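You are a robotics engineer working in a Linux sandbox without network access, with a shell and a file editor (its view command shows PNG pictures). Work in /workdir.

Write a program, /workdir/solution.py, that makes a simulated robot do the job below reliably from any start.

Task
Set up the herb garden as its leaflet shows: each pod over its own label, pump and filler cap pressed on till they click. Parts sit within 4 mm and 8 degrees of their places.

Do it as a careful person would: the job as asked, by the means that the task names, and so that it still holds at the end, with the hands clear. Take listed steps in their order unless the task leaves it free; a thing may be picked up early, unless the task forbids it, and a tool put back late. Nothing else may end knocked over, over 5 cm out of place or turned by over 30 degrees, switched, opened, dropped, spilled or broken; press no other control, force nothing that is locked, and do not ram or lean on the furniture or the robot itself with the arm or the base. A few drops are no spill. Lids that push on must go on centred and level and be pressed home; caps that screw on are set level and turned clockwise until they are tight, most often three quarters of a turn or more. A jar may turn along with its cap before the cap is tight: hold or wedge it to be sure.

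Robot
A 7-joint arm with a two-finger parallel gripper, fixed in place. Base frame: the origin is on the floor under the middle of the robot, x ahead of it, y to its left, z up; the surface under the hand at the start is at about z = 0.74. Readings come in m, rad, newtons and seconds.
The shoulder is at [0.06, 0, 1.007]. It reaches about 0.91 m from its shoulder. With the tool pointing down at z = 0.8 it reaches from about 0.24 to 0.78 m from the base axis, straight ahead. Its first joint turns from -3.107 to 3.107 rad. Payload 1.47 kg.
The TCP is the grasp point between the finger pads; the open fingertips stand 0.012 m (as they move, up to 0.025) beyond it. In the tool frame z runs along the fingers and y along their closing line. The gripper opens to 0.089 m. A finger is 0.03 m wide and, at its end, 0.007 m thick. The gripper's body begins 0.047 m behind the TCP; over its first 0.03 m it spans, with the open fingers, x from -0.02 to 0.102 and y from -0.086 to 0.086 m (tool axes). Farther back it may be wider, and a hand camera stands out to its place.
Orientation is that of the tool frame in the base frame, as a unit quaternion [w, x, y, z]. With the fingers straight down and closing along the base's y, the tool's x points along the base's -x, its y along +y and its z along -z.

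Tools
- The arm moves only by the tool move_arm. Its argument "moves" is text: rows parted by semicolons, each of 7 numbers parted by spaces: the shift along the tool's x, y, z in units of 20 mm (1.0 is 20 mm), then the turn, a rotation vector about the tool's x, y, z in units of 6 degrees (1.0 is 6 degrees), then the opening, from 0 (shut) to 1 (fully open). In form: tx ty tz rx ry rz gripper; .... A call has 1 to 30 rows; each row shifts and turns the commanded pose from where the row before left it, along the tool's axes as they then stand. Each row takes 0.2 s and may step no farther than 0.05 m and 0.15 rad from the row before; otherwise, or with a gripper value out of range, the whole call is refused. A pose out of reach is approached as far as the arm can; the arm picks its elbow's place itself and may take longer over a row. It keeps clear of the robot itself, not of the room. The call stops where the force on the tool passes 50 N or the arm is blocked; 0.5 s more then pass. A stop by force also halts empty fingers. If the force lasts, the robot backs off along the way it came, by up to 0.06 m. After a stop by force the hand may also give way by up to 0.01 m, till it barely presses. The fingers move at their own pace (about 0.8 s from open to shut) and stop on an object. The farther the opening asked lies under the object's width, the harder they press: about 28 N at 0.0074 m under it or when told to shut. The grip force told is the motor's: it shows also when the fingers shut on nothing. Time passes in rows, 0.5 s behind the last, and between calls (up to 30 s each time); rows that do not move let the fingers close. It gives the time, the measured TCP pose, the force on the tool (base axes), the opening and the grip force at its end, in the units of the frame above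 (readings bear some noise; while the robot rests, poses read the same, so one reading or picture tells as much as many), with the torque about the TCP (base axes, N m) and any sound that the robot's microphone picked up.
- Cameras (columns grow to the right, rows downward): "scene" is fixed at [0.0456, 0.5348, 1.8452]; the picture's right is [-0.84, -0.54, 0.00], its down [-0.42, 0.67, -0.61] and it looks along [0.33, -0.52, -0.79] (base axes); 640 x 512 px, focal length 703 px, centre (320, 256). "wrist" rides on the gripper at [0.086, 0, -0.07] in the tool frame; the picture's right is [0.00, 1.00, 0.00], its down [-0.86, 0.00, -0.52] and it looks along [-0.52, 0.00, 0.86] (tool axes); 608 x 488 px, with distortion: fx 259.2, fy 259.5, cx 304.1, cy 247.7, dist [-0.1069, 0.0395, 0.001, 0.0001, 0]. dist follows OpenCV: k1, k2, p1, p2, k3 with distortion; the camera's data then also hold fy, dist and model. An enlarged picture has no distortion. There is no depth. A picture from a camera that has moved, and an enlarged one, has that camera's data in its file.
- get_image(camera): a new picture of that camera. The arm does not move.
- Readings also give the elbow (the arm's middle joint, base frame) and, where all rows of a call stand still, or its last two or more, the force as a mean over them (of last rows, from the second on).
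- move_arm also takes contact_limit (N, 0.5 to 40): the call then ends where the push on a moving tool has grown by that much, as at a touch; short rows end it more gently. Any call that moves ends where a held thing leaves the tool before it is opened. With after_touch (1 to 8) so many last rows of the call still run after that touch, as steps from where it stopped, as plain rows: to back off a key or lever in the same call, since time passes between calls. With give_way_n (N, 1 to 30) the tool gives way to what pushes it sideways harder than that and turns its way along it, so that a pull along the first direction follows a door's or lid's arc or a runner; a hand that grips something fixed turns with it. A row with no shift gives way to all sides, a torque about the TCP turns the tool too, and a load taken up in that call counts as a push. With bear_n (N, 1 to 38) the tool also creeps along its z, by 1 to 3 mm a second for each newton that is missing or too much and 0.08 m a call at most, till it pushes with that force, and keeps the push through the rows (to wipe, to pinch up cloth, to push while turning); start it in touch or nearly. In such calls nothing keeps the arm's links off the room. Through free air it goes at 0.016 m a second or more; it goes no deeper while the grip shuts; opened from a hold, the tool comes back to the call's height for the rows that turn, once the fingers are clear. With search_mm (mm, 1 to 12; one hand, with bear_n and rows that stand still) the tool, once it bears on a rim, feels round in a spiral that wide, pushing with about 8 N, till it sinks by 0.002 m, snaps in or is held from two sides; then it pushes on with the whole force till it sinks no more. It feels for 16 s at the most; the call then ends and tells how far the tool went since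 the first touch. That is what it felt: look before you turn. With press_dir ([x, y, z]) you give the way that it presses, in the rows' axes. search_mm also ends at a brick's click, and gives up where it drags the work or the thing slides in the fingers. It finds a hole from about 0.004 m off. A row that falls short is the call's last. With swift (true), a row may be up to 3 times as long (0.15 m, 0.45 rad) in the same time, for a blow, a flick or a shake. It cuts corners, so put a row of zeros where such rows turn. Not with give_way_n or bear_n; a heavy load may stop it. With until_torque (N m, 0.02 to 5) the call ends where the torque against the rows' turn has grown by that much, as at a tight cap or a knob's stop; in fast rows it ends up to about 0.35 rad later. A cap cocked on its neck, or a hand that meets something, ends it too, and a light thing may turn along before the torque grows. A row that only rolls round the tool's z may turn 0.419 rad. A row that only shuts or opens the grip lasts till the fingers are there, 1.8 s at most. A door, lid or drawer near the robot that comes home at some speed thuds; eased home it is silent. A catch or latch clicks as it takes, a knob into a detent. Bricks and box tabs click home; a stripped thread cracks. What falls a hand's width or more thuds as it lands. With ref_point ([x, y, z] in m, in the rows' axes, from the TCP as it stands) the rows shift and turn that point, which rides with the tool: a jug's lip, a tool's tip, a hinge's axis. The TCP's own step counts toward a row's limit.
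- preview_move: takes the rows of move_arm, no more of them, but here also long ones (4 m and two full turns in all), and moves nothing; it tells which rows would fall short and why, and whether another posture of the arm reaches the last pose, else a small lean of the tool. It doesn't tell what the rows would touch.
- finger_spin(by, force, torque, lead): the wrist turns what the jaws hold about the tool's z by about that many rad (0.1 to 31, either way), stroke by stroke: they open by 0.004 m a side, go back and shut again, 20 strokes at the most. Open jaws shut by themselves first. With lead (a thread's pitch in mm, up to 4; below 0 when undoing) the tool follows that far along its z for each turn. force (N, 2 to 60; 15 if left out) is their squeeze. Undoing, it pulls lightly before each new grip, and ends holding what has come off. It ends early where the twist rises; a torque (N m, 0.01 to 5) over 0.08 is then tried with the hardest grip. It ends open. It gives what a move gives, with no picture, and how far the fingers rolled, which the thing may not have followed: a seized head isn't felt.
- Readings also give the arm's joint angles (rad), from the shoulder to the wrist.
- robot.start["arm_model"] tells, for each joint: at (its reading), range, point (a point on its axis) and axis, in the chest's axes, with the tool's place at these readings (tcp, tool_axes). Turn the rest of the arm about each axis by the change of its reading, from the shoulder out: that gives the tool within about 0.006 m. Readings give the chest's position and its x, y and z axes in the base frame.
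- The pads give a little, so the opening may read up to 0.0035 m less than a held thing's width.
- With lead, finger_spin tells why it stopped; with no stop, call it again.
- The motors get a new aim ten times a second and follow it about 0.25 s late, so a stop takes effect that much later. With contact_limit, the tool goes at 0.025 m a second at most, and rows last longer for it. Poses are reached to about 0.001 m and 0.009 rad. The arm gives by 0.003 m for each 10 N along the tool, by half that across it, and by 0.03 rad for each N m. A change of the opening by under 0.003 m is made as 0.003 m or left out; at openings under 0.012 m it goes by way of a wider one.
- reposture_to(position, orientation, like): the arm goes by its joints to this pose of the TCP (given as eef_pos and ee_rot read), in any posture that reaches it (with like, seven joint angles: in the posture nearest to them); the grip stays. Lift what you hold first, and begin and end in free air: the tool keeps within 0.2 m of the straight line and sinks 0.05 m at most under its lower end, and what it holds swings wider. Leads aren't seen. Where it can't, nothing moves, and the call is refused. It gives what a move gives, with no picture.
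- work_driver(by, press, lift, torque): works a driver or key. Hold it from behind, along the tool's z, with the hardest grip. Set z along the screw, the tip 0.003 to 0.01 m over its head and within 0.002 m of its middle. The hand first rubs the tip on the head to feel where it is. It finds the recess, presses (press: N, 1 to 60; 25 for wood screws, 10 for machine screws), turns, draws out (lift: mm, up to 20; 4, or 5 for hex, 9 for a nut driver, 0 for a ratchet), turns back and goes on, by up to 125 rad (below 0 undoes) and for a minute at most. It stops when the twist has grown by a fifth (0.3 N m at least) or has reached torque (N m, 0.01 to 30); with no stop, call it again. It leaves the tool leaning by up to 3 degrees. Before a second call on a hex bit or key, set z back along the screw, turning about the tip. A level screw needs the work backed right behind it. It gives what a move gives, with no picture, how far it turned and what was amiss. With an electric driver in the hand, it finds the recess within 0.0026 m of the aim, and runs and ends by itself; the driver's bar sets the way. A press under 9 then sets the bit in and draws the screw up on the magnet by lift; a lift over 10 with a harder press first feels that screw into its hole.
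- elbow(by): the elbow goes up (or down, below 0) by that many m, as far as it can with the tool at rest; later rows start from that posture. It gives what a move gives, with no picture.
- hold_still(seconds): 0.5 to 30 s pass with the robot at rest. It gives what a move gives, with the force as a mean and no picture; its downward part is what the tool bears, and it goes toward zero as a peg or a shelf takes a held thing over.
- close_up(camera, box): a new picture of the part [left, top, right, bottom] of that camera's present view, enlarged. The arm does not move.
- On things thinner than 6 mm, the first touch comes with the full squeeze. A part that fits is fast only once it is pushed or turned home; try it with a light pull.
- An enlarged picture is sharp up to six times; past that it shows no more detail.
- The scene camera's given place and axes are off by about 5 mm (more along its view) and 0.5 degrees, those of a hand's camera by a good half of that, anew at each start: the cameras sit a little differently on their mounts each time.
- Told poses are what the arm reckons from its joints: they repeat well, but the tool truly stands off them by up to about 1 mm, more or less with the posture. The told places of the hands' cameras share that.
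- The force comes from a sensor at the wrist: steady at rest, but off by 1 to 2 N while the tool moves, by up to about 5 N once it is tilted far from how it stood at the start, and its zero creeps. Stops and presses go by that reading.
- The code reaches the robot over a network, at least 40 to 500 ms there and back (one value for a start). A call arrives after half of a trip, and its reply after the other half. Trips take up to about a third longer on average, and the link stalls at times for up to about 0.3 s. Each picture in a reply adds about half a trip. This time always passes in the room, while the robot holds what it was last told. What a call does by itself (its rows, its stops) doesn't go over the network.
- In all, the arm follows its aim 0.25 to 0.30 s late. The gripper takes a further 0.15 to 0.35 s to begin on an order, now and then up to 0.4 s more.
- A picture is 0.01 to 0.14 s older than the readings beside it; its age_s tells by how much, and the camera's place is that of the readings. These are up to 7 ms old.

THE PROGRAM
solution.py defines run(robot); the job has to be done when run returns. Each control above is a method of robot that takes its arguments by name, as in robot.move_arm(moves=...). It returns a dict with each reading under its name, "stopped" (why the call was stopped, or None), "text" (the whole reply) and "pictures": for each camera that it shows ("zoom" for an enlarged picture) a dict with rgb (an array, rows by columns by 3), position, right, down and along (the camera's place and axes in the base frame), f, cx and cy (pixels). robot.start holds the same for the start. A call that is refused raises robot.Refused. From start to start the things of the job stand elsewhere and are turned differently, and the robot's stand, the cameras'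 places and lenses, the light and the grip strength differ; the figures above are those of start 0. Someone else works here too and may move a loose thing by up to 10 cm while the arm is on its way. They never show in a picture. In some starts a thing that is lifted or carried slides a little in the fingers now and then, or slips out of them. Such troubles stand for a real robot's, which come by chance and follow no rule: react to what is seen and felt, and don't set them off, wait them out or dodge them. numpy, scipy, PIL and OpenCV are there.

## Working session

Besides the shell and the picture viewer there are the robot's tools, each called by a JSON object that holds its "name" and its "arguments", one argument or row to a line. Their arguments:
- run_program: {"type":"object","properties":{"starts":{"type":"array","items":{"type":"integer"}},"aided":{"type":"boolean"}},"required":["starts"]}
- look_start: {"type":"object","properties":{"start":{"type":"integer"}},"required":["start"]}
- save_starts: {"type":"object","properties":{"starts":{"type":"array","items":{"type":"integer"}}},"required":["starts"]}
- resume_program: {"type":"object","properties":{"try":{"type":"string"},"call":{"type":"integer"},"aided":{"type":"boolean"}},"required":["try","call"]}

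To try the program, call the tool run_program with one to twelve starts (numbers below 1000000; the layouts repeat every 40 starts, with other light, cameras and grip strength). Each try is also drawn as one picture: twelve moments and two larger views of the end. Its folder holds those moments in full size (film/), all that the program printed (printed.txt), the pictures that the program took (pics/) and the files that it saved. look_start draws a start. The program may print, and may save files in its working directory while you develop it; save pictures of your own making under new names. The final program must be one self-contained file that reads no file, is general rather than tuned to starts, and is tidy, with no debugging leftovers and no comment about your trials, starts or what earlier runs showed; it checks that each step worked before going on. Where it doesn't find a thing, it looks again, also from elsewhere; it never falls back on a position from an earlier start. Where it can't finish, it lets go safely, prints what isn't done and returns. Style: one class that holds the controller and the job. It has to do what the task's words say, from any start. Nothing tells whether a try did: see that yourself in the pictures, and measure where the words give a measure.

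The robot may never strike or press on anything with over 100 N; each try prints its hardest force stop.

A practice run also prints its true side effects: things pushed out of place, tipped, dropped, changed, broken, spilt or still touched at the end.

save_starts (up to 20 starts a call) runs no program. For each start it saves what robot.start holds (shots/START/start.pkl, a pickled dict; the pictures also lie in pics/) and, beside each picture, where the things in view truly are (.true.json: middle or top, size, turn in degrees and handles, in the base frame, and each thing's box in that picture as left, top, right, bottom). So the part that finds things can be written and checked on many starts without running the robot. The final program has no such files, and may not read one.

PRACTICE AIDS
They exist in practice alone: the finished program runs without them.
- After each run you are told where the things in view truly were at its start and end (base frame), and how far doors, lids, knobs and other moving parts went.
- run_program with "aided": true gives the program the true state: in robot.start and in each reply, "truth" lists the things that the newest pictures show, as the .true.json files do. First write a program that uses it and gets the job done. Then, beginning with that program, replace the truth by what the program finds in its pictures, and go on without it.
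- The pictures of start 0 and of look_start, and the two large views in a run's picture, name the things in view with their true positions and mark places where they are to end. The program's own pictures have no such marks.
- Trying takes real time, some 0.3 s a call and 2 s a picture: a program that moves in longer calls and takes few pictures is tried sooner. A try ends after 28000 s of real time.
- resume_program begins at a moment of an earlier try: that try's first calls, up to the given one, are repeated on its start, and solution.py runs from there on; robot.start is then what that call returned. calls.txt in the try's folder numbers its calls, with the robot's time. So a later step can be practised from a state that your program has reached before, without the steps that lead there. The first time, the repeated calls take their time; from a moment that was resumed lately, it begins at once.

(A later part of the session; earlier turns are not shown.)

```bash
cd /workdir; cat src/d_vision.py
```

```text
    # ---- Seeing ----

    def photograph(self, points):
        """A view of the hand camera, enlarged to take in the points."""
        lens = self.robot.start["pictures"]["wrist"]
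        size, local = np.array(lens["rgb"].shape[1::-1]), carry(inv(self.tool @ CAMERA), points).reshape(-1, 3)
        slopes = np.clip(local[:, :2] / np.maximum(local[:, 2:], 0.01), -0.8, (0.8, 0.6))
        low, high = lens["f"] * np.array([slopes.min(0), slopes.max(0)]) + (lens["cx"], lens["cy"])
        half = np.clip(((high - low + 40) / size).max(), 0.25, 0.75) * size / 2
        middle = np.clip((low + high) / 2, half + 1, size - half - 1)
        reply = self.robot.close_up(camera="wrist", box=[int(side) for side in (*middle - half, *middle + half)])
        return self.view_of(reply["pictures"]["zoom"])

    def view_of(self, picture):
        told = np.eye(4)
        told[:3] = np.array([picture[key] for key in ("right", "down", "along", "position")]).T
        return Record(rgb=cv2.GaussianBlur(picture["rgb"].astype(np.float32), (0, 0), 0.9), told=told,
                      f=picture["f"], centre=np.array([picture["cx"], picture["cy"]]) - 0.5,
                      hand=placed(self.tool, finger_solids(self.width) + HAND_BODY[:1]))

    def pixels(self, view, points):
        local = carry(inv(view.told @ self.correction), points)
        return (view.f * local[..., :2] / np.maximum(local[..., 2:], 1e-3) + view.centre).astype(np.float32)

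    def sample(self, view, image, points):
        """A picture's values where rows of points show in it."""
        return cv2.remap(image, self.pixels(view, points), None, cv2.INTER_LINEAR,
                         borderMode=cv2.BORDER_REPLICATE)

    def in_sight(self, view, points, solids):
        pixels = self.pixels(view, points)
        inside = ((pixels > 4) & (pixels < np.array(view.rgb.shape[1::-1]) - 5)).all(1)
        inside[inside] = ~hidden(points[inside], (view.told @ self.correction)[:3, 3], solids + view.hand)
        return inside

    def likeness(self, colours, kind):
        """How much colours look like those of a part, from 0 to 1."""
        middle, spread = np.float32(SHAPES[kind].tint)
        return 1 / (1 + (((tints(colours) - self.balance - middle) / spread) ** 2).sum(-1) ** 3)

    def balance_colours(self, views):
        """Takes the colour cast from the white things and the wooden board, which fill the views."""
        values = np.vstack([tints(view.rgb[::4, ::4]).reshape(-1, 3) for view in views])
        values = values[(abs(values[:, 1]) < 0.13) & (values[:, 2] > np.median(values[:, 2]) - 0.4)]
        whites = np.arange(-0.3, 0.7, 0.01)
        counts = [[np.count_nonzero(abs(values[:, 0] - white - more) < 0.05) for white in whites]
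                  for more in (0, 0.46)]
        white = whites[np.prod(counts, 0, float).argmax()]
        board = values[abs(values[:, 0] - white - 0.46) < 0.1]
        self.balance = np.float32(np.median(board, 0) - (0.46, 0, 0))

    def edges_seen(self, view, kind, frame, solids):
        """A part's edges in a view: places, directions, normals, shades and the side the part is on."""
        shape, eye = SHAPES[kind], (inv(frame) @ view.told @ self.correction)[:3, 3]
        edges = np.vstack([shape.edges, flanks(shape.profile, eye)])
        edges = edges[self.in_sight(view, carry(frame, edges[:, :3]), solids)]
        edges = edges[~hidden(edges[:, :3], eye, shape.core)]
        places, directions, shades = edges[:, :3], edges[:, 3:6], edges[:, 6]
        normals = unit(np.cross(eye - places, directions))
        left, right = (hidden(2 * (places + offset * normals) - eye, eye, shape.core)
                       for offset in (0.0015, -0.0015))
        return (carry(frame, places), directions @ frame[:3, :3].T, normals @ frame[:3, :3].T,
                shades, left.astype(float) - right)

    def measure(self, view, kind, frame, solids, span):
        """How far, along their normals, the picture shows a part's edges from where they are expected."""
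        places, directions, normals, shades, sides = self.edges_seen(view, kind, frame, solids)
        if not len(places):
            return np.empty((0, 9))
        pixel = norm(places - view.told[:3, 3], axis=1) / view.f
        step = np.maximum(span / 8, 0.7 * pixel)
        shifts = np.outer(step, np.arange(-13, 14))
        across = places[:, None] + shifts[..., None] * normals[:, None]
        colours = np.mean([self.sample(view, view.rgb, across + (along * pixel[:, None] * directions)[:, None])
                           for along in (-2, 0, 2)], 0)
        rise = (2 * (colours[:, 4:-2] - colours[:, 2:-4]) + colours[:, 5:-1] - colours[:, 1:-5]) / 3
        slope = norm(rise, axis=2)
        contrast = slope / (colours[:, 3:-3].mean(2) + 40)
        like = self.likeness(colours, kind)
        fitting = 1 + 2 * np.maximum(sides[:, None] * (like[:, 6:] - like[:, :-6]), -0.4)
        peaks = (slope >= np.roll(slope, 1, 1)) & (slope > np.roll(slope, -1, 1)) & (contrast > 0.025)
        peaks[:, [0, -1]] = False
        merit = (peaks * (rise[..., 2] * shades[:, None] >= 0) * np.minimum(contrast, 0.5) ** 0.5 * fitting
                 * np.exp(-(shifts[:, 3:-3] / (span + 1.5 * pixel[:, None])) ** 2))
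        rows, best = np.arange(len(places)), np.clip(merit.argmax(1), 1, 19)
        before, top, after = (slope[rows, best + beside] for beside in (-1, 0, 1))
        between = np.clip(0.5 * (before - after) / np.minimum(before - 2 * top + after, -1e-6), -1, 1)
        offsets = np.where(merit.max(1) > 0.01, (best - 10 + between) * step, 1.0)
        return np.c_[places, normals, offsets, pixel, sides]

    def fit(self, kind, frame, views, solids, slack=ANY_WAY, span=0.006, axes=None, calibrate=False):
        """Shifts and turns a part till its edges lie on the pictures'; also gives the share that do."""
        axes = frame @ pose(SHAPES[kind].middle) if axes is None else axes
        stiffness = 1 / np.r_[slack, np.repeat([0.003, 0.006] if calibrate else 1e-7, 6 // (1 + calibrate))] ** 2
        relative, correction, total = inv(axes) @ frame, self.correction, np.zeros(12)
        for span in np.geomspace(span, 0.0008, 6):
            slopes, found = [], [self.measure(view, kind, frame, solids, span) for view in views]
            for view, edges in zip(views, found):
                slopes.append(np.hstack([sign * np.c_[edges[:, 3:6] @ base[:3, :3], np.cross(
                    edges[:, :3] - base[:3, 3], edges[:, 3:6]) @ base[:3, :3]]
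                    for sign, base in ((1, axes @ pose(total[:3])), (-1, view.told))]))
            slopes, (offsets, pixel) = np.vstack(slopes), np.vstack(found)[:, 6:8].T
            noise, step = 0.0003 + 0.6 * pixel, np.zeros(12)
            for _ in range(5):
                misses = offsets - slopes @ step
                weights = (0.4 / noise / (1 + (misses / (noise + span / 2)) ** 2)) ** 2
                step = np.linalg.solve(slopes.T * weights @ slopes + np.diag(stiffness),
                                       slopes.T @ (weights * offsets) - stiffness * total)
            total += step
            frame = axes @ pose(total[:3], total[3:6]) @ relative
            self.correction = correction @ pose(total[6:9], total[9:])
        return frame, np.count_nonzero(abs(misses) < 1.5 * noise) / (len(misses) + 5)

    def agreement(self, kind, frame, views, solids, shifts=np.zeros((1, 3))):
        """How much more a part's colour shows inside its outline than outside, for each shift."""
        depths = (0.0015, 0.004) if SHAPES[kind].radius < 0.1 else (0.003, 0.009)
        total, count = np.zeros(len(shifts)), 10
        for view in views:
            places, _, normals, _, sides = self.edges_seen(view, kind, frame, solids)
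            places, inward = places[sides != 0] + shifts[:, None], (normals * sides[:, None])[sides != 0]
            count += len(inward)
            for depth, sign in product(depths if len(inward) else (), (1, -1)):
                total += sign * self.sample(view, self.map_of(view, kind), places + sign * depth * inward).sum(1) / 2
        return total / count

    def map_of(self, view, kind):
        maps = view.__dict__.setdefault("maps", {})
        if kind not in maps:
            maps[kind] = self.likeness(view.rgb, kind)
        return maps[kind]

    def spots(self, kind, views, area):
        """Places about a frame where the views agree on a patch of the part's colour, best first."""
        shape = SHAPES[kind]
        grid = carry(area, np.mgrid[-0.34:0.26:0.004, -0.52:0.52:0.004, 0.005:0.1:0.015].T)
        rows = grid.reshape(-1, *grid.shape[2:])
        votes, voters = np.zeros(rows.shape[:2]), 0.7
        for view in views:
            pixels = self.pixels(view, rows)
            inside = ((pixels > 0) & (pixels < view.rgb.shape[1::-1])).all(-1)
            votes += inside * self.sample(view, self.map_of(view, kind), rows)
            voters += inside
        votes, size = (votes / voters).reshape(grid.shape[:3]), min(shape.radius, 0.07) / 0.004
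        votes = gaussian_filter(votes, (0, size / 3, size / 3)) - gaussian_filter(votes, (0, size, size))
        peaks = (votes == maximum_filter(votes, (5, size, size))) & (votes > 0.02)
        return grid[peaks][np.argsort(-votes[peaks])]

    def poses_near(self, kind, spot, tilts, views, solids):
        """For each tilt, a round part's likeliest poses about a spot, resting on what lies beneath."""
        below = spot - np.outer(np.arange(0.002, 0.12, 0.002), UP)
        ground = max(below[distance(below, solids) < 0, 2], default=BOARD_LEVEL)
        shifts = np.mgrid[-0.012:0.013:0.004, -0.012:0.013:0.004, -0.006:0.007:0.006].reshape(3, -1).T
        views = [view for view in views if self.in_sight(view, spot[None], []).any()]
        found = []
        for tilt in tilts:
            frames = [grounded(kind, pose(spot) @ spin(yaw) @ pitch(tilt) @ pose(-SHAPES[kind].middle), ground)
                      for yaw in range(0, 360, 360 if tilt % 180 == 0 else 12 if tilt > 60 else 30)]
            scores = np.array([self.agreement(kind, frame, views, solids, shifts) for frame in frames])
            found += [pose(shifts[scores[peak].argmax()]) @ frames[peak] for peak in summits(scores.max(1))[:2]]
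        return found

    def plausibility(self, kind, frame, solids):
        """How well a part could be resting in a pose: not askew, afloat or inside something."""
        steady = np.interp(tilt_of(frame), (8, 25, 55, 70, 100, 150), (1, 0.92, 0.85, 0.97, 0.97, 0.92))
        if self.step is not None and norm((frame - self.seat_of(self.step))[:2, 3]) < 0.012:
            return steady
        body = balls(placed(frame, SHAPES[kind].solids))
        gap = (distance(body[:, :3], solids) - body[:, 3]).min()
        return steady * np.interp(gap, (-0.016, -0.007, 0.006, 0.025), (0.4, 1, 1, 0.7))

    def judge(self, kind, frames, views, solids, spans=(0.006,)):
        """The best fit of a part from several starting poses, with its quality from 0 to 1."""
        shape, best = SHAPES[kind], Record(quality=0, support=0, frame=None)
        fits = [self.fit(kind, frame, views, solids, span=span) for frame in frames for span in spans]
        fits += ([self.fit(kind, frame, views, solids) for frame, support in fits if 0.55 < support < 0.85]
                 + [self.fit(kind, overturned(kind, frame), views, solids) for frame, support in fits
                    if shape.round and support > 0.55 and tilt_of(frame) > 25])
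        for frame, support in fits:
            quality = support * 0.8 ** sum(kind == other and norm(carry(frame, shape.middle) - place) < 0.6 * shape.radius
                                           for other, place in self.false_finds)
            if quality > best.quality and (shape.round or tilt_of(frame) > 12):
                quality *= (1 + self.agreement(kind, frame, views, solids)[0]) / 2 if shape.round else 0.9
                quality *= self.plausibility(kind, frame, solids)
            if quality > best.quality:
                best = Record(quality=quality, frame=frame, support=support)
        return best

    def candidates(self, part, views, solids):
        """Lists of poses that a part may be in, the likeliest and the quickest to try first."""
        kind = part.kind
        if part.frame is not None:
            yield [part.frame]
        if kind == "post":
            yield [self.bench @ POST_STAND]
        if SHAPES[kind].round:
            spots = self.spots(kind, views, self.bench)
            spots = spots[distance(spots, solids) > -0.002]
            for tilts, first, last in ((UPRIGHT, 0, 12), (FALLEN, 0, 4), (UPRIGHT, 12, 40), (FALLEN, 4, 12)):
                for spot in spots[first:last]:
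                    yield self.poses_near(kind, spot, tilts, views, solids)
        else:
            flat = pitch(90 if kind == "post" else 0)
            rests = [grounded(kind, flat, height) for height in (0, 0.03, 0.06, 0.09)]
            rests += [grounded(kind, pitch(tilt) @ spin(side) @ flat, 0) for tilt in (14, 28, 42, 56, 70)
                      for side in ((0,) if kind == "post" else (0, 90, 180, 270))]
            known = [solid for solid in solids if carry(solid[0], solid[1])[2] > BOARD_LEVEL + 0.002]
            for rest in rests if part.frame is not None else ():
                yield self.outlines(kind, views, self.bench, rest, known, carry(part.frame, SHAPES[kind].middle))[:4]
            for rest in rests[:4]:
                yield self.outlines(kind, views, self.bench, rest, known)[:4]
        if self.step is not None and kind == self.step.kind:
            yield [self.seat_of(self.step)]

    def find(self, part, views):
        """Finds a part in the views, among the things that are not known to be something else."""
        solids, best = self.obstacles(part), Record(quality=0.33, support=0, frame=None)
        for frames in self.candidates(part, views, solids):
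            best = max(best, self.judge(part.kind, frames, views, solids), key=lambda found: found.quality)
            if best.quality > (0.6 if SHAPES[part.kind].round else 0.7):
                break
        if part.kind == "post" and best.frame is not None and part.frame is not None:
            best.frame = min(best.frame, overturned("post", best.frame),
                             key=lambda frame: 1.5 * frame[2, 3] + norm((frame - part.frame)[:3, 3]))
        part.frame = best.frame
        return best

    def edge_plan(self, views, grid):
        """The edges that the views show on a level grid, as complex numbers at twice their angle."""
        field, voters = 0, 0.5
        for view in views:
            plan = cv2.GaussianBlur(np.log(self.sample(view, view.rgb, grid) + 20), (0, 0), 0.6)
            along_x, along_y = np.gradient(plan, axis=(0, 1))
            doubled = ((along_x + 1j * along_y) ** 2).mean(2)
            pixels = self.pixels(view, grid)
            inside = ((pixels > 0) & (pixels < view.rgb.shape[1::-1])).all(-1)
            field, voters = field + inside * doubled / (abs(doubled) + 0.03 ** 2), voters + inside
        return gaussian_filter(field / voters, 0.7)

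    def outlines(self, kind, views, area, rest=np.eye(4), solids=(), near=None):
        """Where a large part, shifted and turned from a rest on an area, matches the views; best first."""
        cell, edges = 0.002, SHAPES[kind].edges
        places, directions = carry(rest, edges[:, :3]), edges[:, 3:6] @ rest[:3, :3].T
        grid = carry(area, np.mgrid[-0.45:0.3495:cell, -0.64:0.6395:cell, 0:1][..., 0].transpose(1, 2, 0))
        storeys = np.round(places[:, 2] / 0.009)
        layers = [storeys == storey for storey in np.unique(storeys)]
        levels = [grid + np.median(places[layer, 2]) * UP for layer in layers]
        weights = 1 if near is None else np.exp(-(norm((grid - near)[..., :2], axis=2) / 0.3) ** 4)
        spectra = [fft2(np.complex64(self.edge_plan(views, level) * weights * (distance(level, solids) > 0.003)))
                   for level in levels]
        merits, frames = [], []
        for yaw in range(0, 360, 3):
            cells = np.round(carry(spin(yaw), places)[:, :2] / cell).astype(int)
            doubled, matches = -(carry(spin(yaw), directions) @ (1, 1j, 0)) ** 2, 0
            for layer, spectrum in zip(layers, spectra):
                pattern = np.zeros_like(spectrum)
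                np.add.at(pattern, tuple(cells[layer].T), doubled[layer])
                matches += spectrum * fft2(pattern).conj()
            scores = ifft2(matches).real
            best = np.unravel_index(scores.argmax(), scores.shape)
            merits.append(scores[best])
            frames.append(pose(grid[best] - area[:3, 3]) @ area @ spin(yaw) @ rest)
        return [frames[peak] for peak in summits(np.array(merits))]

    def calibrate(self, tank, views):
        """Finds how the camera sits on the hand from views of the tank, the first two from opposite sides."""
        first, second = (self.outlines("tank", [view], tank)[0] for view in views[:2])
        tank = pose((second - first)[:3, 3] / 2) @ first
        rays = unit(carry(inv(views[0].told), [carry(frame, 0.06 * UP) for frame in (first, tank)]))
        self.correction = self.correction @ pose(turn=swing(*rays))
        for used, span in ((views[:2], 0.004), (views, 0.004), (views, 0.002)):
            tank, support = self.fit("tank", tank, used, [], LEVEL, span, calibrate=True)
        return tank, support

    def read_labels(self, views):
        """The herbs in the order of the holes, by the colours of the labels on the tank's front."""
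        scores = np.zeros((len(HOLES), len(HERBS)))
        for (hole, y), view in product(enumerate(HOLES), views):
            patch = np.mgrid[-0.0552:0, y - 0.023:y + 0.024:0.002, 0.029:0.042:0.002].reshape(3, -1).T
            patch = carry(self.tank.frame, patch)
            patch = patch[self.in_sight(view, patch, self.obstacles())]
            if len(patch):
                scores[hole] += [self.sample(view, self.map_of(view, herb), patch[None]).sum() for herb in HERBS]
        order = max(permutations(range(3)), key=lambda order: scores[range(3), order].sum())
        if np.count_nonzero(scores[range(3), order] > 20) < 2:
            raise Setback("the labels cannot be read")
        return [HERBS[herb] for herb in order]

    def find_leaflet(self, views):
        """Finds where the leaning leaflet stands: there its print looks the same in all the views."""
        face = carry(pitch(30), np.mgrid[0:1, -0.2:0.2:0.0015, 0.005:0.1:0.0015][:, 0].T)
        prints = [np.log(view.rgb[..., 1] + 20) for view in views]
        prints = [np.clip(picture - cv2.GaussianBlur(picture, (0, 0), 4), -0.2, 0.2) for picture in prints]
        feet = [LEAFLET_FOOT @ pose((shift, 0, 0)) @ spin(yaw)
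                for shift in np.arange(-0.04, 0.05, 0.002) for yaw in np.arange(-6, 7, 1.5)]
        scores = []
        for foot in feet:
            seen = np.array([cv2.remap(picture, self.pixels(view, carry(self.bench @ foot, face)), None,
                                       cv2.INTER_LINEAR) for view, picture in zip(views, prints)])
            scores.append((seen.sum(0) ** 2).sum() / (seen ** 2).sum())
        self.leaflet = feet[np.argmax(scores)]
```

```bash
cd /workdir; cat src/e_plan.py
```

```text
    # ---- Choosing grips ----

    def obstacles(self, but=None):
        if self.bench is None:
            return ROBOT_COLUMN + [UNEXPLORED]
        solids = ROBOT_COLUMN + placed(self.bench, [BOARD, TABLE, STAND_BLOCK] + placed(self.leaflet, LEAFLET))
        for part in self.parts:
            if part is not but and part is not self.held and part.frame is not None:
                solids += placed(part.frame, SHAPES[part.kind].solids)
        return solids

    def costs(self, tools, width, play, solids, least=0.001):
        """How bad tool poses are for taking or leaving a part; endless where the hand cannot go."""
        shape = balls(hand_solids(width, width + 2 * play))
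        costs = np.full(len(tools), np.inf)
        free = np.flatnonzero(self.gaps(tools, shape, placed(self.bench, [TABLE])).min(1) > least)
        if len(free):
            gaps = np.min([self.gaps(tools[free] @ pose(-back * UP), shape, solids)
                           for back in (0, 0.025, 0.05)], 0)
            free, gaps = free[gaps.min(1) > least], gaps[gaps.min(1) > least]
        if len(free):
            joints, room = self.postures(tools[free])
            room = np.minimum(room, self.postures(tools[free] @ pose(-0.05 * UP))[1] + 0.05)
            arm = self.arm_clearance(joints, solids[len(ROBOT_COLUMN):])
            beside = self.gaps(tools[free], shape, placed(self.bench, SURROUNDINGS))
            costs[free] = (((1 - np.minimum(gaps / 0.012, 1)) ** 2).sum(1)
                           + np.clip(-beside / 0.02, 0, 3).sum(1) + 5 * np.maximum(0.35 - room, 0)
                           + (1 + tools[free, 2, 2]) + np.where((room > 0.03) & (arm > 0.01), 0, np.inf))
        for bump in self.bumps:
            costs += 4 * np.exp(-(norm(tools[:, :3, 3] - bump[:3, 3], axis=1) / 0.02) ** 2
                                - (norm(tools[:, :3, 2] - bump[:3, 2], axis=1) / 0.4) ** 2)
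        return costs

    def way(self, part, hold, frame, drops=(0,), in_hand=None):
        """The cheapest tool pose for a grip on a part at a pose, and from how high it would be let go."""
        tool = hold.tool if in_hand is None else inv(in_hand)
        options = [(frame @ spin(turn) @ tool, drop) for turn in SHAPES[part.kind].turns for drop in drops]
        play, least = 0.002, 0.001 if in_hand is None else -0.001
        if frame is part.frame:
            play, least = (0.002, -0.003) if hold.rough else (0.005, 0.001)
        costs = self.costs(np.array([raised(*option) for option in options]), hold.width, play,
                           self.obstacles(part), least)
        costs += np.array([drop / 0.015 for _, drop in options])
        tool, drop = options[costs.argmin()]
        return Record(cost=hold.cost / 2 + costs.min(), hold=hold, tool=tool, drop=drop)

    def plan(self, part, seat, drops):
        """The cheapest way to take a part so that it can be left at a seat."""
        best = Record(cost=np.inf)
        for hold in SHAPES[part.kind].grips:
            if hold.cost + 1 > best.cost:
                break
            way = self.way(part, hold, part.frame)
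            if way.cost < best.cost:
                way.cost += self.way(part, hold, seat, drops).cost
                best = min(best, way, key=lambda option: option.cost)
        return best

    def free_places(self, part):
        """Two places on the board with much room round them and within easy reach."""
        places = carry(self.bench, np.mgrid[-0.2:0.09:0.02, -0.32:0.33:0.02, 0:1].reshape(3, -1).T)
        others = [solid for solid in self.obstacles(part) if carry(solid[0], solid[1])[2] > BOARD_LEVEL + 0.002]
        merit = (np.minimum(distance(places + 0.01 * UP, others), 0.12)
                 - 0.3 * np.maximum(abs(norm(places[:, :2], axis=1) - 0.48) - 0.1, 0))
        first = places[merit.argmax()]
        return first, places[np.where(norm(places - first, axis=1) > 0.12, merit, -1).argmax()]

    def detour(self, part, seat, drops, grips):
        """The cheapest way to put a part down elsewhere, from where new grips get it to its seat."""
        shape = SHAPES[part.kind]
        takes = [way for hold in grips if (way := self.way(part, hold, part.frame)).cost < np.inf]
        if not takes:
            return Record(cost=np.inf)
        takes = sorted(takes, key=lambda way: way.cost)[:40]
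        rests = [np.eye(4), pose(turn=turn_of(part.frame))]
        rests += [spin(yaw) @ pitch(90 if len(shape.turns) > 1 else 0) for yaw in range(0, 360, 45)]
        stages = [grounded(part.kind, pose(place) @ rest @ pose(-shape.middle), BOARD_LEVEL)
                  for place, rest in product(self.free_places(part), rests)]
        holds = list({id(hold): hold for hold in shape.grips + [way.hold for way in takes]}.values())
        table = {id(hold): np.array([self.way(part, hold, stage).cost for stage in stages]) for hold in holds}
        onward = np.min([table[id(hold)] + self.way(part, hold, seat, drops).cost for hold in shape.grips], 0)
        hops = np.min([np.add.outer(table[id(hold)], table[id(hold)]) for hold in shape.grips], 0)
        for _ in range(2):
            onward = np.minimum(onward, 1 + np.hypot(hops, onward).min(1))
        costs = 1 + np.hypot([way.cost + table[id(way.hold)] for way in takes], onward)
        take, stage = np.unravel_index(costs.argmin(), costs.shape)
        return Record(cost=costs.min(), hold=takes[take].hold, tool=takes[take].tool, stage=stages[stage])

    def choose(self, part, seat, step):
        """How to take a part: straight to its seat, by a detour or, at worst, with a rough grip."""
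        shape, way = SHAPES[part.kind], self.plan(part, seat, step.drops)
        if way.cost > 5 + 3 * step.detours:
            way = min(way, self.detour(part, seat, step.drops, shape.grips), key=lambda option: option.cost)
        if way.cost == np.inf:
            way = self.detour(part, seat, step.drops, rough_grips(shape, part.frame))
        return way

    def raking(self, part):
        """Where the shut fingertips can bear on a hemmed-in part, and the shift that frees it most."""
        solids, body = self.obstacles(part), balls(SHAPES[part.kind].solids)
        places = carry(part.frame, body[:, :3])
        thickest = (places[:, 2] + 2 * body[:, 3]).argmax()
        top = pose(places[thickest] + body[thickest, 3] * UP)
        tools = np.array([top @ spin(yaw) @ pitch(lean) @ spin(roll) @ DOWN @ pose(-tip_reach(0) * UP)
                          for yaw, lean, roll in product(range(0, 360, 30), (0, 15, 30), range(0, 360, 90))])
        start, best = self.costs(tools, 0, 0, solids), (np.inf, None, None)
        for yaw, length in product(range(0, 360, 30), (0.025, 0.05)):
            shift = carry(spin(yaw), (length, 0, 0))
            gaps = self.gaps(np.array([pose(share * shift) @ part.frame for share in np.linspace(0, 1, 6)]),
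                             body, solids)
            if (gaps > np.minimum(gaps[0], 0) - 0.002).all():
                costs = start + self.costs(pose(shift) @ tools, 0, 0, solids) + 5 * ((1 - gaps[-1] / 0.03) ** 2).sum()
                best = min(best, (costs.min(), tools[costs.argmin()], shift), key=lambda option: option[0])
        if best[0] == np.inf:
            raise Setback(f"the hand cannot get at the {part.kind}")
        return best[1:]

    def viewpoint(self, part, views):
        """A tool pose with a clear view of a part, from another side than the views so far."""
        shape, solids = SHAPES[part.kind], self.obstacles(part)
        middle, edges = carry(part.frame, shape.middle), carry(part.frame, shape.edges[::3, :3])
        tools = np.array([pose(middle) @ spin(yaw) @ pitch(lean) @ DOWN @ pose((-0.02, 0, -shape.radius - back))
                          for yaw, lean, back in product(range(0, 360, 30), (0, 20, -20, 40, -40), (0.06, 0.13))])
        eyes = (tools @ CAMERA)[:, :3, 3]
        costs = self.costs(tools, self.opening, 0, self.obstacles()) + 4 * norm(eyes - middle, axis=1)
        costs += 0.15 * norm(turn_of(inv(self.tool) @ tools), axis=1)
        fingers = finger_solids(self.opening)
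        costs += [5 * hidden(edges, eye, solids + placed(tool, fingers)).mean() for tool, eye in zip(tools, eyes)]
        for view in views:
            parallax = np.cross(unit(eyes - middle), unit(view.told[:3, 3] - middle)) @ part.frame[:3, :3]
            costs += 8 * np.maximum(0.6 - norm(parallax @ shape.long_axes, axis=1), 0)
        if costs.min() == np.inf:
            raise Setback(f"no view of the {part.kind}")
        return tools[costs.argmin()]
```

```bash
cd /workdir; cat src/f_job.py; cat dev/hook_log.py; cat dev/build.sh; cat dev/resume.sh; cat /tmp/t47.py
```

```text
    # ---- Looking round ----

    def look_down(self, area, eye, aim, heading):
        """A wide view from high above, given the camera's place and its aim on a level."""
        eye, aim = carry(area, [(*eye, 0.39), (*aim, 0)])
        tools = np.array([pose(place, swing(-UP, unit(aim - place))) @ spin(heading) @ pitch(16) @ DOWN
                          @ pose(-CAMERA[:3, 3]) for place in np.linspace(eye, (0.45, 0, eye[2]), 25)])
        self.travel(tools[np.minimum(self.postures(tools)[1], 0.15).argmax()], FULL_OPENING)
        return self.photograph(carry(self.tool @ CAMERA, [(-0.62, -0.8, 1), (0.62, 0.2, 1)]))

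    def find_tank(self):
        for x, y in ((0.53, -0.17), (0.5, 0.1), (0.42, -0.42), (0.4, 0.35), (0.53, -0.1)):
            area = pose((x, y, BOARD_LEVEL))
            views = [self.look_down(area, (-0.05, 0), (0, 0), 90)]
            frame = self.outlines("tank", views, area)[0]
            if self.judge("tank", [frame], views, []).quality > 0.6:
                self.bench = self.tank.frame = frame
                return
        raise Setback("the tank is not to be seen")

    def sweep(self):
        """Wide views of the bench, spaced anew each time; the first two show its middle."""
        views, offsets = [], next(self.spacings) * np.arange(-2, 3)
        for x, aim, way, heading in ((-0.16, -0.07, 1, 90), (0.03, -0.01, -1, 270)):
            for y in way * offsets:
                with suppress(Setback):
                    views.append(self.look_down(self.bench, (x, y), (aim, 1.1 * y), heading))
        if len(views) < 4:
            raise Setback("the bench cannot be looked over")
        return sorted(views, key=lambda view: abs(carry(inv(self.bench), view.told[:3, 3])[1]))

    def get_bearings(self):
        """Finds the tank, calibrates the camera on it, and finds the parts and the labels."""
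        self.correction = np.eye(4)
        self.find_tank()
        wide, near = self.sweep(), []
        self.balance_colours(wide)
        for x, heading in ((-0.05, 315), (0, 225), (0, 135), (-0.05, 45)):
            with suppress(Setback):
                self.travel(self.within_reach(self.bench @ pose((x, 0, 0.14)) @ spin(heading) @ DOWN))
                near.append(self.photograph(self.outline_of(self.tank)))
        frame, support = self.calibrate(self.bench, wide + near)
        if support < 0.6:
            raise Setback("the camera cannot be calibrated")
        self.bench = self.tank.frame = frame
        self.survey(wide)
        self.steps = leaflet_steps(Record(part=self.tank), self.read_labels(wide + near))
        return True

    def survey(self, views):
        """Finds every part that is not yet in its place."""
        self.find_leaflet(views)
        loose = [(part, part.frame) for part in self.parts if not part.seated]
        for part, _ in loose:
            part.frame = None
        for part, last_seen in loose:
            part.frame = last_seen
            self.find(part, views)

    @staticmethod
    def outline_of(part):
        return carry(part.frame, SHAPES[part.kind].edges[:, :3])

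    def inspect(self, part):
        """Measures a part from close by and from two sides."""
        views = []
        for _ in range(2):
            self.travel(self.viewpoint(part, views))
            views.append(self.photograph(self.outline_of(part)[:, None] + 0.02 * np.r_[np.eye(3), -np.eye(3)]))
        solids = self.obstacles(part)
        frames = [part.frame] + [overturned(part.kind, part.frame)] * SHAPES[part.kind].round
        found = self.judge(part.kind, frames, views, solids, (0.0025, 0.006))
        if found.support < 0.8 and SHAPES[part.kind].round:
            spot = carry(part.frame, SHAPES[part.kind].middle)
            frames = self.poses_near(part.kind, spot, UPRIGHT + FALLEN, views, solids)
            found = max(found, self.judge(part.kind, frames, views, solids), key=lambda option: option.quality)
        if found.support < 0.64 or found.quality < 0.33:
            self.false_finds.append((part.kind, carry(part.frame, SHAPES[part.kind].middle)))
            raise Setback(f"the {part.kind} is not where it was")
        part.frame = found.frame
        return views

    def seat_of(self, step, views=()):
        """A step's place, after the views have shown how far the light tank has been shoved."""
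        owner = step.owner.part
        if views:
            frame, support = self.fit(owner.kind, owner.frame, views, self.obstacles(owner) + self.load(), NUDGED, 0.004)
            shift = frame @ inv(owner.frame)
            for part in self.parts:
                if part.seated and support > 0.5:
                    part.frame = shift @ part.frame
        return owner.frame @ step.place

    def load(self):
        return [] if self.held is None else placed(self.tool @ self.in_hand, SHAPES[self.held.kind].solids)

    # ---- Handling ----

    def take(self, part, way):
        """Goes up to a part, looks once more, grips it and lifts it."""
        hold = way.hold
        self.bumps.append(way.tool)
        self.travel(way.tool @ pose(-0.05 * UP), hold.width + (0.004 if hold.rough else 0.01))
        self.bumps.pop()
        view = self.photograph(self.outline_of(part))
        frame, support = self.fit(part.kind, part.frame, [view], self.obstacles(part), NUDGED, 0.002,
                                  pose(carry(part.frame, hold.point)))
        if support < 0.45:
            raise Setback(f"the {part.kind} has moved")
        tool, part.frame = frame @ inv(part.frame) @ way.tool, frame
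        if self.straight(tool, 0.003, contact_limit=4) and norm(self.tool[:3, 3] - tool[:3, 3]) > 0.003:
            self.bumps.append(tool)
            raise Setback(f"the hand met something by the {part.kind}")
        for pinch in (0.004, 0.008, 0.012, 0.016) if hold.rough else (0.004 if SHAPES[part.kind].round else 0.008,):
            self.set_fingers(hold.width - pinch)
            if self.squeeze > 10:
                break
        self.held, self.hold, self.taken_at = part, hold, self.tool
        self.in_hand = inv(self.tool) @ frame
        self.in_hand[1, 3] -= carry(self.in_hand, hold.point)[1]
        if not self.holding() or (abs(self.width - hold.width + 0.001) > 0.003 and not hold.rough):
            raise Setback(f"the fingers missed the {part.kind}")
        if self.straight(raised(self.tool, 0.04)):
            raise Setback(f"the {part.kind} did not come up")

    def holding(self):
        return self.squeeze > 3 and self.width > 0.003

    def rake(self, part):
        """Draws a part that the fingers cannot get round out into the open, pressing lightly on its top."""
        tool, shift = self.raking(part)
        self.travel(raised(tool, 0.03), 0)
        if self.straight(raised(tool, -0.006), 0.003, contact_limit=3):
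            self.straight(raised(self.tool, -0.0015))
            self.straight(pose(shift) @ self.tool, 0.004, contact_limit=12)
            part.frame = pose((self.tool - tool)[:3, 3] * (1, 1, 0)) @ part.frame
        self.straight(raised(self.tool, 0.05))

    def check_grip(self, view):
        """Measures how the held part sits in the fingers now; it may have sunk or swivelled."""
        pivot, best = pose(carry(self.in_hand, self.hold.point)), (0, None)
        for span, sink, swivel in ((0.0015, 0, 0), (0.004, 0, 0), (0.003, 0.003, 0), (0.004, 0.007, 0),
                                   (0.004, -0.004, 0), *((0.004, 0, angle) for angle in (14, -14, 30, -30))):
            axes = self.tool @ pose(sink * UP) @ pivot @ pitch(swivel)
            frame, support = self.fit(self.held.kind, axes @ inv(pivot) @ self.in_hand, [view], [],
                                      IN_THE_FINGERS, span, axes)
            if support > best[0] + 0.03:
                best = support, frame
            if best[0] > 0.88:
                break
        if best[0] < 0.4:
            raise Setback(f"the {self.held.kind} is not held as it should be")
        self.in_hand = inv(self.tool) @ best[1]

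    def nearest_turn(self, kind, frame, to):
        """Of the poses in which a part looks the same, the one that is turned least from another."""
        return max((frame @ spin(turn) for turn in SHAPES[kind].turns), key=lambda option: np.trace(option.T[:3, :3] @ to[:3, :3]))

    def lower(self, seat, drop, catch):
        """Lowers the held part; if it sticks, twists it to and fro under a light push. Tells if it went in."""
        for twists in (True, False):
            height = (self.tool @ self.in_hand - seat)[2, 3]
            touched = self.straight(raised(self.tool, (drop or -0.008) - height), 0.003, contact_limit=4)
            frame = self.tool @ self.in_hand
            if not self.holding() or (frame - seat)[2, 3] < drop + catch:
                return bool(not self.holding() or touched or drop)
            if twists:
                angle = min(SHAPES[self.held.kind].twist, 12 if tilt_of(self.tool @ DOWN) < 20 else 4)
                self.send([raised(frame, -0.003) @ spin(angle * share) @ inv(self.in_hand)
                           for share in (0, 0.5, 1, 0.5, 0, -0.5, -1, -0.5) * 2 + (0,)], rests=1)
        return False

    def insert(self, part, step):
        """Puts the held part in its place; where it catches, lifts it, looks again and feels beside."""
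        shape = SHAPES[part.kind]
        for nudge in ((0, 0), (0, 0), (1.5, 0), (-1.5, 0), (0, 1.2), (0, -1.2), (3, 0), (-3, 0)):
            seat = self.seat_of(step)
            way = self.way(part, self.hold, seat, step.drops, self.in_hand)
            if way.cost == np.inf:
                raise Setback(f"the {part.kind} cannot be put in with this grip")
            self.travel(pose(seat[:3, :3] @ step.sight) @ raised(way.tool, step.mouth))
            around = self.outline_of(step.owner.part)
            around = around[norm(around - raised(seat, step.mouth)[:3, 3], axis=1) < shape.radius + 0.05]
            view = self.photograph(np.vstack([around, carry(self.tool @ self.in_hand, shape.edges[:, :3])]))
            self.check_grip(view)
            seat = self.nearest_turn(part.kind, self.seat_of(step, [view]), self.tool @ self.in_hand)
            aim = pose(unit(self.tool[:3, :2].T * (1, 1, 0)).T @ nudge / 1000) @ seat
            self.straight(raised(aim, step.mouth + 0.005) @ inv(self.in_hand), rests=1)
            self.centre(self.in_hand[:3, 3], aim[:3, 3], step.play)
            if self.lower(aim, way.drop, step.catch):
                part.frame = seat
                return self.release()
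            self.straight(raised(self.tool, 0.03))
        raise Setback(f"the {part.kind} does not go in")

    def release(self):
        self.set_fingers(self.hold.width + 0.006)
        self.held = None
        self.straight(self.tool @ pose(-0.05 * UP))

    def put_down(self, tool):
        self.travel(raised(tool, 0.03))
        self.straight(raised(tool, -0.002), 0.003, contact_limit=4)
        self.held.frame = self.tool @ self.in_hand
        self.release()

    def press(self, part, step):
        """Presses a part home with the fingertips till it clicks."""
        opening, top = step.press
        tools = np.array([pose(carry(part.frame, top * UP) + tip_reach(opening) * UP) @ spin(yaw) @ DOWN
                          for yaw in range(0, 360, 15)])
        tool = tools[self.costs(tools, opening, 0, self.obstacles(part)).argmin()]
        self.travel(raised(tool, 0.012), opening)
        rest, pushed = self.force, np.zeros(3)
        self.straight(raised(tool, -0.003), 0.003, contact_limit=3)
        for _ in range(24):
            push = self.force - rest
            if self.clicked or push[2] > HARDEST_PRESS - 1:
                break
            shift = np.r_[0.00015 * push[:2], -min(0.0025, 0.0005 * (HARDEST_PRESS - push[2]))]
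            pushed += shift
            if self.send([pose(shift) @ self.tool], rests=1):
                break
        self.send([pose(-share * pushed) @ self.tool for share in (0.25, 0.5, 0.75, 1)], rests=1)
        self.straight(raised(self.tool, 0.05))

    def let_go(self):
        """Puts back what the hand still holds, and draws the hand clear."""
        if self.held is not None and self.holding():
            with suppress(Setback):
                return self.put_down(self.taken_at)
        if self.held is not None:
            self.held.frame = grounded(self.held.kind, self.tool @ self.in_hand, BOARD_LEVEL)
            return self.release()
        self.straight(self.within_reach(self.tool @ pose(-0.03 * UP)))

    # ---- The job ----

    def sits(self, part, seat):
        error = inv(seat) @ self.nearest_turn(part.kind, part.frame, seat)
        return (norm(error[:2, 3]) < 0.004 and abs(error[2, 3]) < 0.003 and tilt_of(error) < 7
                and (SHAPES[part.kind].round or abs(turn_of(error)[2]) < 0.12))

    def advance(self):
        """Does the next thing that the present step needs; tells whether the step is done."""
        step, seat = self.step, self.seat_of(self.step)
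        part = min((part for part in self.parts if part.kind == step.kind and not part.seated and part.frame is not None),
                   key=lambda part: norm(part.frame[:3, 3] - seat[:3, 3]), default=None)
        if part is None:
            raise Setback(f"no {step.kind} is to be seen")
        if not (step.press and self.clicked):
            views = self.inspect(part)
            if norm(part.frame[:3, 3] - seat[:3, 3]) < 0.02:
                seat = self.seat_of(step, views)
            if step.press and any(self.sits(part, raised(seat, proud)) for proud in (0, 0.003)):
                self.press(part, step)
                return False
        if self.clicked if step.press else self.sits(part, seat):
            part.frame, part.seated, step.part = seat, True, part
            return True
        way = self.choose(part, seat, step)
        if way.cost == np.inf:
            self.rake(part)
        elif hasattr(way, "stage"):
            self.take(part, way)
            step.detours += 1
            self.put_down(self.way(part, way.hold, way.stage, (0,), self.in_hand).tool)
        else:
            self.take(part, way)
            self.insert(part, step)
        return False

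    def persist(self, action, attempts):
        """Repeats an action till it tells that it is done; after a setback, looks round first."""
        trouble = None
        for _ in range(attempts):
            try:
                if trouble:
                    self.let_go()
                if trouble and self.step:
                    self.survey(self.sweep())
                trouble = None
                if action():
                    return
            except (Setback, self.robot.Refused) as error:
                trouble = error
                print(f"Looking again: {trouble}.")
        raise Setback(trouble or "a part does not stay in its place")

    def run(self):
        try:
            self.persist(self.get_bearings, 4)
            for self.step in self.steps:
                self.clicked = False
                self.persist(self.advance, 16)
            print("The herb garden is set up.")
        except Setback as trouble:
            left = [part.kind for part in self.parts if not part.seated]
            print(f"Stopped: {trouble}. Not in place: {', '.join(left)}.")
            self.let_go()
        self.straight(self.within_reach(raised(self.tool, 0.05)))


def run(robot):
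    HerbGarden(robot).run()


# ======== dev hook ========
exec(r'''
import pickle,time,traceback
KIND={'level float':'float','planter deck':'deck','grow basket':'basket','basil pod':'basil','sage pod':'sage','dill pod':'dill','sprouting dome':'dome','lamp post':'post','grow lamp':'lamp','water pump':'pump','filler cap':'cap','planter tank':'tank'}
HH={'pump':.036,'float':.078,'deck':.026,'basket':.05,'dome':.031,'cap':.016,'post':.19,'lamp':.028,'tank':.06}
def centre_of(kind,frame): return carry(frame,[{'lamp':-.039,'tank':.0175}.get(kind,0),0,HH.get(kind,.055)/2])
def run(robot):
    np.set_printoptions(suppress=True,linewidth=200)
    L=open('log.txt','w'); S=Record(truth=robot.start.get('truth') or [],last=robot.start,meta=[],stack=[],t0=time.time(),n=0,judged=[])
    def log(*a): print(*a,file=L,flush=True)
    def err(kind,frame,axes=np.eye(4)):
        if frame is None: return 'NONE'
        T=[t for t in S.truth if KIND.get(t['name'])==kind]; c=centre_of(kind,frame)
        if not T: return f't{tilt_of(frame):.1f}'
        t=min(T,key=lambda t:norm(c-t['centre'])); y=''
        if kind in('deck','lamp','tank','post'): y=f" yaw{(np.degrees(np.arctan2(frame[1,0],frame[0,0]))-t['yaw']-90+45)%90-45:.1f}"
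        return f"e{((c-t['centre'])@axes[:3,:3]*1e3).round(1)} t{tilt_of(frame):.1f}/{t['tilt']}{y}"
    class R:
        Refused=robot.Refused; start=robot.start
        def __getattr__(s,name):
            def call(**k):
                r=getattr(robot,name)(**k); S.n+=1
                if r.get('truth'): S.truth=r['truth']
                if name=='move_arm': S.last=r
                if r.get('heard') and 'press' in S.stack: log('      press',np.round(r['eef_pos'],4),'F',np.round(r['wrist_force'],1),'T',np.round(r['wrist_torque'],2),'w',r['width'],r['gripper_force'])
                if name=='move_arm' and 'out of reach' in r['text']: log('      REACH call',S.n,S.stack[-1:],'q',np.round(r['joint angles'],2),np.round(r['eef_pos'],3),[l for l in r['text'].splitlines() if 'reach' in l][0][48:200])
                if r.get('heard'): log('      HEARD',r['heard'],'call',S.n)
                if r.get('stopped') and 'as much as' not in r['stopped']: log('      stop:',r['stopped'][:70],r['wrist_force'],'call',S.n,S.stack[-1:])
                return r
            return call
    RES=globals().get('RESUME')
    if RES:
        run_,call_=list(RES.items())[0]; D=pickle.load(open(f'/workdir/runs/{run_}/meta.pkl','rb')); now=robot.start; R.start=D['start']; S.n=call_
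    j=HerbGarden(R())
    if RES:
        m=[m for m in D['meta'] if m['call']<=call_][-1]; j.note(now); j.opening=j.width if j.width<.088 else FULL_OPENING
        j.correction,j.balance,j.bench,j.leaflet=m['correction'],m['balance'],m['bench'],m['leaflet']; j.parts=[Record(**p) for p in m['parts']]; j.tank=j.parts[0]
        steps=leaflet_steps(Record(part=j.tank),HERBS)
        for st in steps:
            c=[p for p in j.parts if p.kind==st.kind and p.seated]
            if st.owner.part is None or not c: continue
            p=min(c,key=lambda p:norm((p.frame-j.seat_of(st))[:3,3]))
            if norm((p.frame-j.seat_of(st))[:3,3])<.01: st.part=p
        j.steps=[st for st in steps if st.part is None][:globals().get('COUNT',99)]; j.get_bearings=lambda: True; j.step=j.steps[0]
        if m['held']:
            j.held=min([p for p in j.parts if p.kind==m['held'] and not p.seated and p.frame is not None],key=lambda p:norm((p.frame-j.seat_of(j.step))[:3,3])); j.in_hand=m['in_hand']; j.hold=Record(**m['hold']); j.opening=j.hold.width-(.004 if SHAPES[m['held']].round else .008); j.taken_at=j.held.frame@inv(j.in_hand)
    def wrap_(name,after):
        f=getattr(j,name)
        def g(*a,**k):
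            S.stack.append(name)
            try: r=f(*a,**k)
            except Setback as e:
                if name=='advance' or name=='get_bearings': log('  !!SETBACK',e,'call',S.n)
                raise
            finally: S.stack.pop()
            after(r,*a,**k); return r
        setattr(j,name,g)
    def fitted(r,kind,*a,**k): S.fit=r; S.fits=getattr(S,'fits',[])[-8:]+[round(r[1],2)]
    def judged(r,*a,**k): S.judged.append(r)
    def shot(v,*a):
        S.judged=[]
        S.meta.append(dict(call=S.n,tag='/'.join(S.stack[1:]),tool=j.tool.copy(),w=j.width,joints=j.joints,truth=S.truth,held=j.held and j.held.kind,in_hand=j.in_hand,hold=j.hold and vars(j.hold),correction=j.correction,balance=j.balance,bench=j.bench,leaflet=j.leaflet,parts=[dict(vars(p)) for p in j.parts]))
    wrap_('fit',fitted); wrap_('judge',judged); wrap_('photograph',shot)
    wrap_('calibrate',lambda r,*a: log('calib',round(r[1],2),(j.correction[:3,3]*1e3).round(1),np.degrees(turn_of(j.correction)).round(2),r[0][:3,3].round(4)))
    def found(r,part,views):
        keep=S.truth; S.truth=sum([m['truth'] for m in S.meta[-14:]],[]); log('  find',part.kind,f'q{r.quality:.2f}',err(part.kind,part.frame)); S.truth=keep
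    wrap_('find',found)
    wrap_('find_leaflet',lambda r,v: log('  leaflet',j.leaflet[:3,3].round(3),np.degrees(turn_of(j.leaflet)[2]).round(1),'views',len(v)))
    wrap_('get_bearings',lambda r: log('labels',[x.kind for x in j.steps[6:9]],f'{time.time()-S.t0:.0f}s'))
    wrap_('inspect',lambda r,p: log('  inspect',p.kind,[f'q{x.quality:.2f} s{x.support:.2f}' for x in S.judged],err(p.kind,p.frame),'call',S.n))
    wrap_('plan',lambda r,*a: log('  plan',round(r.cost,1),r.cost<np.inf and (round(r.hold.cost,2),round(tilt_of(r.tool@DOWN)))))
    wrap_('detour',lambda r,*a: log('  detour',round(r.cost,1),r.cost<np.inf and (round(r.hold.cost,2),round(tilt_of(r.tool@DOWN)),round(tilt_of(r.stage)))))
    wrap_('take',lambda r,p,w: log('  took s',S.fits[-1],'w',j.width,j.squeeze,'call',S.n))
    wrap_('check_grip',lambda r,v: log('  grip s',S.fits[-1],err(j.held.kind,j.tool@j.in_hand,j.tool),'vs plan',(carry(j.in_hand,j.hold.point)-carry(inv(j.hold.tool),j.hold.point)).round(4)*1e3,np.degrees(swing(inv(j.hold.tool)[:3,2],j.in_hand[:3,2])).round(1)))
    wrap_('seat_of',lambda r,st,views=(): views and log('  owner s',S.fits[-1],err(st.owner.part.kind,st.owner.part.frame)))
    def moved(r,goal,stride=.02,**k):
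        if stride==.003 and j.held is not None and S.stack[-1]=='lower': log('  down to',round(((j.tool@j.in_hand)[2,3]-j.seat_of(j.step)[2,3])*1e3,1),'F',j.force.round(1))
        if stride==.003 and r and S.stack[-1]=='take': log('  approach stop',((inv(j.tool)@goal)[:3,3]*1e3).round(1),'F',j.force.round(1),'call',S.n)
    wrap_('straight',moved)
    f_=j.raise_elbow
    def re_(): q=j.joints; f_(); log('  elbow',q.round(2),'->',j.joints.round(2),'call',S.n)
    j.raise_elbow=re_
    for name in ('insert','press','let_go','sweep','put_down','advance','lower'): wrap_(name,lambda *a:None)
    DR=dict(globals().get('DROPS',{})); rng=np.random.default_rng(int(1e6*abs(robot.start['pictures']['scene']['position'][0]))); go_=j.go
    def go(goal,opening):
        if j.held is not None and 'let_go' not in S.stack and rng.random()<DR.get(j.held.kind,0):
            DR[j.held.kind]=0; route=j.clear_route(goal,opening); cut=int(rng.integers(0,len(route))); o=j.opening
            if cut: j.send(route[:cut],opening)
            j.set_fingers(j.width+.012); j.set_fingers(o); log('  DROPPED',j.held.kind,cut,len(route),j.tool[:3,3].round(3),'call',S.n); return 'left the tool'
        return go_(goal,opening)
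    j.go=go
    pers=j.persist
    def persist(act,n):
        if j.step: log('==',j.step.kind,'call',S.n,f"sim {S.last['time_s']:.0f}s real {time.time()-S.t0:.0f}s cpu {time.process_time():.0f}s")
        pers(act,min(n,globals().get('TRIES',99)))
    j.persist=persist
    S.stack.append('top')
    try: globals()['experiment'](j,log) if 'experiment' in globals() else j.run()
    except Exception: log(traceback.format_exc()); print('CRASH')
    finally:
        log('end call',S.n,f'{time.time()-S.t0:.0f}s'); pickle.dump(dict(meta=S.meta,start={k:v for k,v in robot.start.items()}),open('meta.pkl','wb'))
''')
#!/bin/bash
# usage: dev/build.sh [hook]  -> solution.py
cd /workdir
cat src/a_head.py src/b_parts.py src/b_class.py src/c_motion.py src/d_vision.py src/e_plan.py src/f_job.py > solution.py
if [ -n "$1" ]; then cat dev/hook_$1.py >> solution.py; fi
python3 -m py_compile solution.py && wc -l solution.py
#!/bin/bash
# resume.sh run call [count of steps] [tries]: solution.py that goes on from that call of that run (nothing held)
cd /workdir; dev/build.sh log; echo "RESUME={'$1':$2}; COUNT=${3:-99}; TRIES=${4:-99}" >> solution.py
exec(open('/tmp/t45.py').read().split("if __name__")[0])
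def simulate(run,kind,c):
    j,part,st,vs=state(run,kind,c); seat=j.seat_of(st); j.step=st
    for _ in range(5):
        t=time.time(); w=j.choose(part,seat,st)
        if w.cost==np.inf:
            try: tool,shift=j.raking(part)
            except Setback as e: print(run,e); return
            print(run,'rake',shift.round(3),round(tilt_of(tool@DOWN)),f'{time.time()-t:.0f}s'); part.frame=pose(shift)@part.frame; continue
        print(run,f'cost {w.cost:.1f} rough {w.hold.rough} lean {tilt_of(w.tool@DOWN):.0f}',hasattr(w,'stage') and f'stage {tilt_of(w.stage):.0f} lean {tilt_of(j.way(part,w.hold,w.stage).tool@DOWN):.0f}',f'{time.time()-t:.0f}s',flush=True)
        if not hasattr(w,'stage'): return
        part.frame=w.stage; st.detours+=1
for a in eval(sys.argv[1]): simulate(*a)
```

```bash
cd /workdir; cat /tmp/t45.py | head -30; cat dev/ed.py; cat dev/lg.sh; ls runs | tail -30
```

```text
exec(open('/workdir/dev/insp.py').read())
def state(run,kind,call):
    for j,part,vs,t,c in cases(run,(kind,)):
        if c==call:
            j.leaflet=vs[1].m['leaflet']; solids=j.obstacles(part); j.step=None
            part.frame=j.judge(kind,[part.frame],vs,solids,(.0025,.006)).frame
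            steps=leaflet_steps(Record(part=j.tank),HERBS); steps[2].part=[p for p in j.parts if p.kind=='deck'][0]
            st=[s for s in steps if s.kind==kind][0]
            return j,part,st,vs
if __name__=='__main__':
    j,part,st,vs=state('025_start51','pump',141); seat=j.seat_of(st); shape=SHAPES['pump']
    takes=sorted((j.way(part,h,part.frame) for h in shape.grips),key=lambda w:w.cost)
    stage=grounded('pump',pose(j.free_places(part)[0]),BOARD_LEVEL)
    for w in takes[:24]: print(round(w.cost,2),round(tilt_of(w.hold.tool@DOWN)),round(w.hold.cost,2),round(tilt_of(w.tool@DOWN)),round(j.way(part,w.hold,stage).cost,2),round(j.way(part,w.hold,seat).cost,2))
import re
def sub(p,a,b):
    p='/workdir/src/'+p+'.py' if '/' not in p else p
    s=open(p).read(); assert s.count(a)==1,(p,a,s.count(a)); open(p,'w').write(s.replace(a,b))
def swap(p,first,until,new):
    p='/workdir/src/'+p+'.py' if '/' not in p else p
    s=open(p).read(); a=s.index(first); b=s.index(until,a) if until else len(s); open(p,'w').write(s[:a]+new+s[b:])
#!/bin/bash
# lg.sh run from to : compact log lines between two patterns
f=/workdir/runs/$1/log.txt
sed -n "/$2/,/$3/p" $f | awk '/find /{ if (split($3,a,"q")>1 && a[2]>=0.55 && $0 !~ /\/[1-9]/) next } {print}' | tr -s ' ' | cut -c1-140
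018_start9
019_start0
020_start0
021_start4
022_start14
023_start14
024_start0
024_start11
024_start14
024_start16
024_start17
024_start18
024_start19
024_start42
024_start50
024_start6
024_start7
024_start9
025_start41
025_start43
025_start44
025_start45
025_start47
025_start48
025_start51
025_start52
025_start53
025_start55
025_start58
025_start59
```

```bash
cd /workdir; dev/resume.sh 025_start47 520 1 12; tail -2 solution.py
```

```text
1443 solution.py
''')
RESUME={'025_start47':520}; COUNT=1; TRIES=12
```

{"name": "resume_program", "arguments": {
  "try": "025_start47",
  "call": 520,
  "aided": true
}}

```text
start 47: the program crashed; ended at 1565 s after 0 calls; force stops 0; side effects: none; picture: runs/026_start47/film.png
truly, at the start (base frame, m): level float middle [0.332, -0.369, 0.787], turned 26.0 degrees; planter deck middle [0.333, -0.07, 0.761], turned -90.0 degrees; grow basket middle [0.274, 0.251, 0.773], turned -5.0 degrees; basil pod middle [0.679, 0.299, 0.754], turned 97.0 degrees; sprouting dome middle [0.321, 0.123, 0.764], turned -27.0 degrees; grow basket middle [0.387, 0.27, 0.773], turned -176.0 degrees; sage pod middle [0.69, 0.218, 0.754], turned -116.0 degrees; sprouting dome middle [0.455, 0.129, 0.764], turned -50.0 degrees; grow basket middle [0.488, 0.25, 0.773], turned -90.0 degrees; dill pod middle [0.627, 0.183, 0.775], turned -179.0 degrees; sprouting dome middle [0.566, 0.202, 0.764], turned 102.0 degrees; lamp post middle [0.408, -0.27, 0.843], turned -90.0 degrees; grow lamp middle [0.489, -0.376, 0.762], turned -171.0 degrees; water pump middle [0.637, -0.166, 0.766], turned -66.0 degrees; filler cap middle [0.271, -0.372, 0.756], turned -92.0 degrees; planter tank middle [0.525, -0.07, 0.778], turned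 -90.0 degrees
truly, at the end (base frame, m): planter deck middle [0.509, -0.07, 0.813], turned -90.0 degrees; grow basket middle [0.509, -0.116, 0.793], turned -51.0 degrees; basil pod middle [0.511, 0.022, 0.799], turned 45.0 degrees; sprouting dome middle [0.509, -0.045, 0.825], turned 168.0 degrees; grow basket middle [0.509, -0.045, 0.793], turned 138.0 degrees; sage pod middle [0.509, -0.046, 0.799], turned 99.0 degrees; sprouting dome middle [0.51, 0.023, 0.825], turned -155.0 degrees; grow basket middle [0.51, 0.024, 0.793], turned 30.0 degrees; dill pod middle [0.509, -0.116, 0.799], turned -106.0 degrees; sprouting dome middle [0.51, -0.116, 0.825], turned -62.0 degrees; lamp post middle [0.408, -0.27, 0.843], turned -90.0 degrees; grow lamp middle [0.489, -0.376, 0.762], turned -171.0 degrees; filler cap middle [0.429, 0.209, 0.756], turned 13.0 degrees; clothespin middle [0.583, 0.36, 0.749], turned 2.0 degrees; folded yellow t-shirt middle [0.404, 0.44, 0.771], turned -89.0 degrees; folded yellow t-shirt middle [0.403, 0.432, 0.75], turned -91.0 degrees
Traceback (most recent call last):
  File "<string>", line 83, in run
KeyError: 'scene'
```

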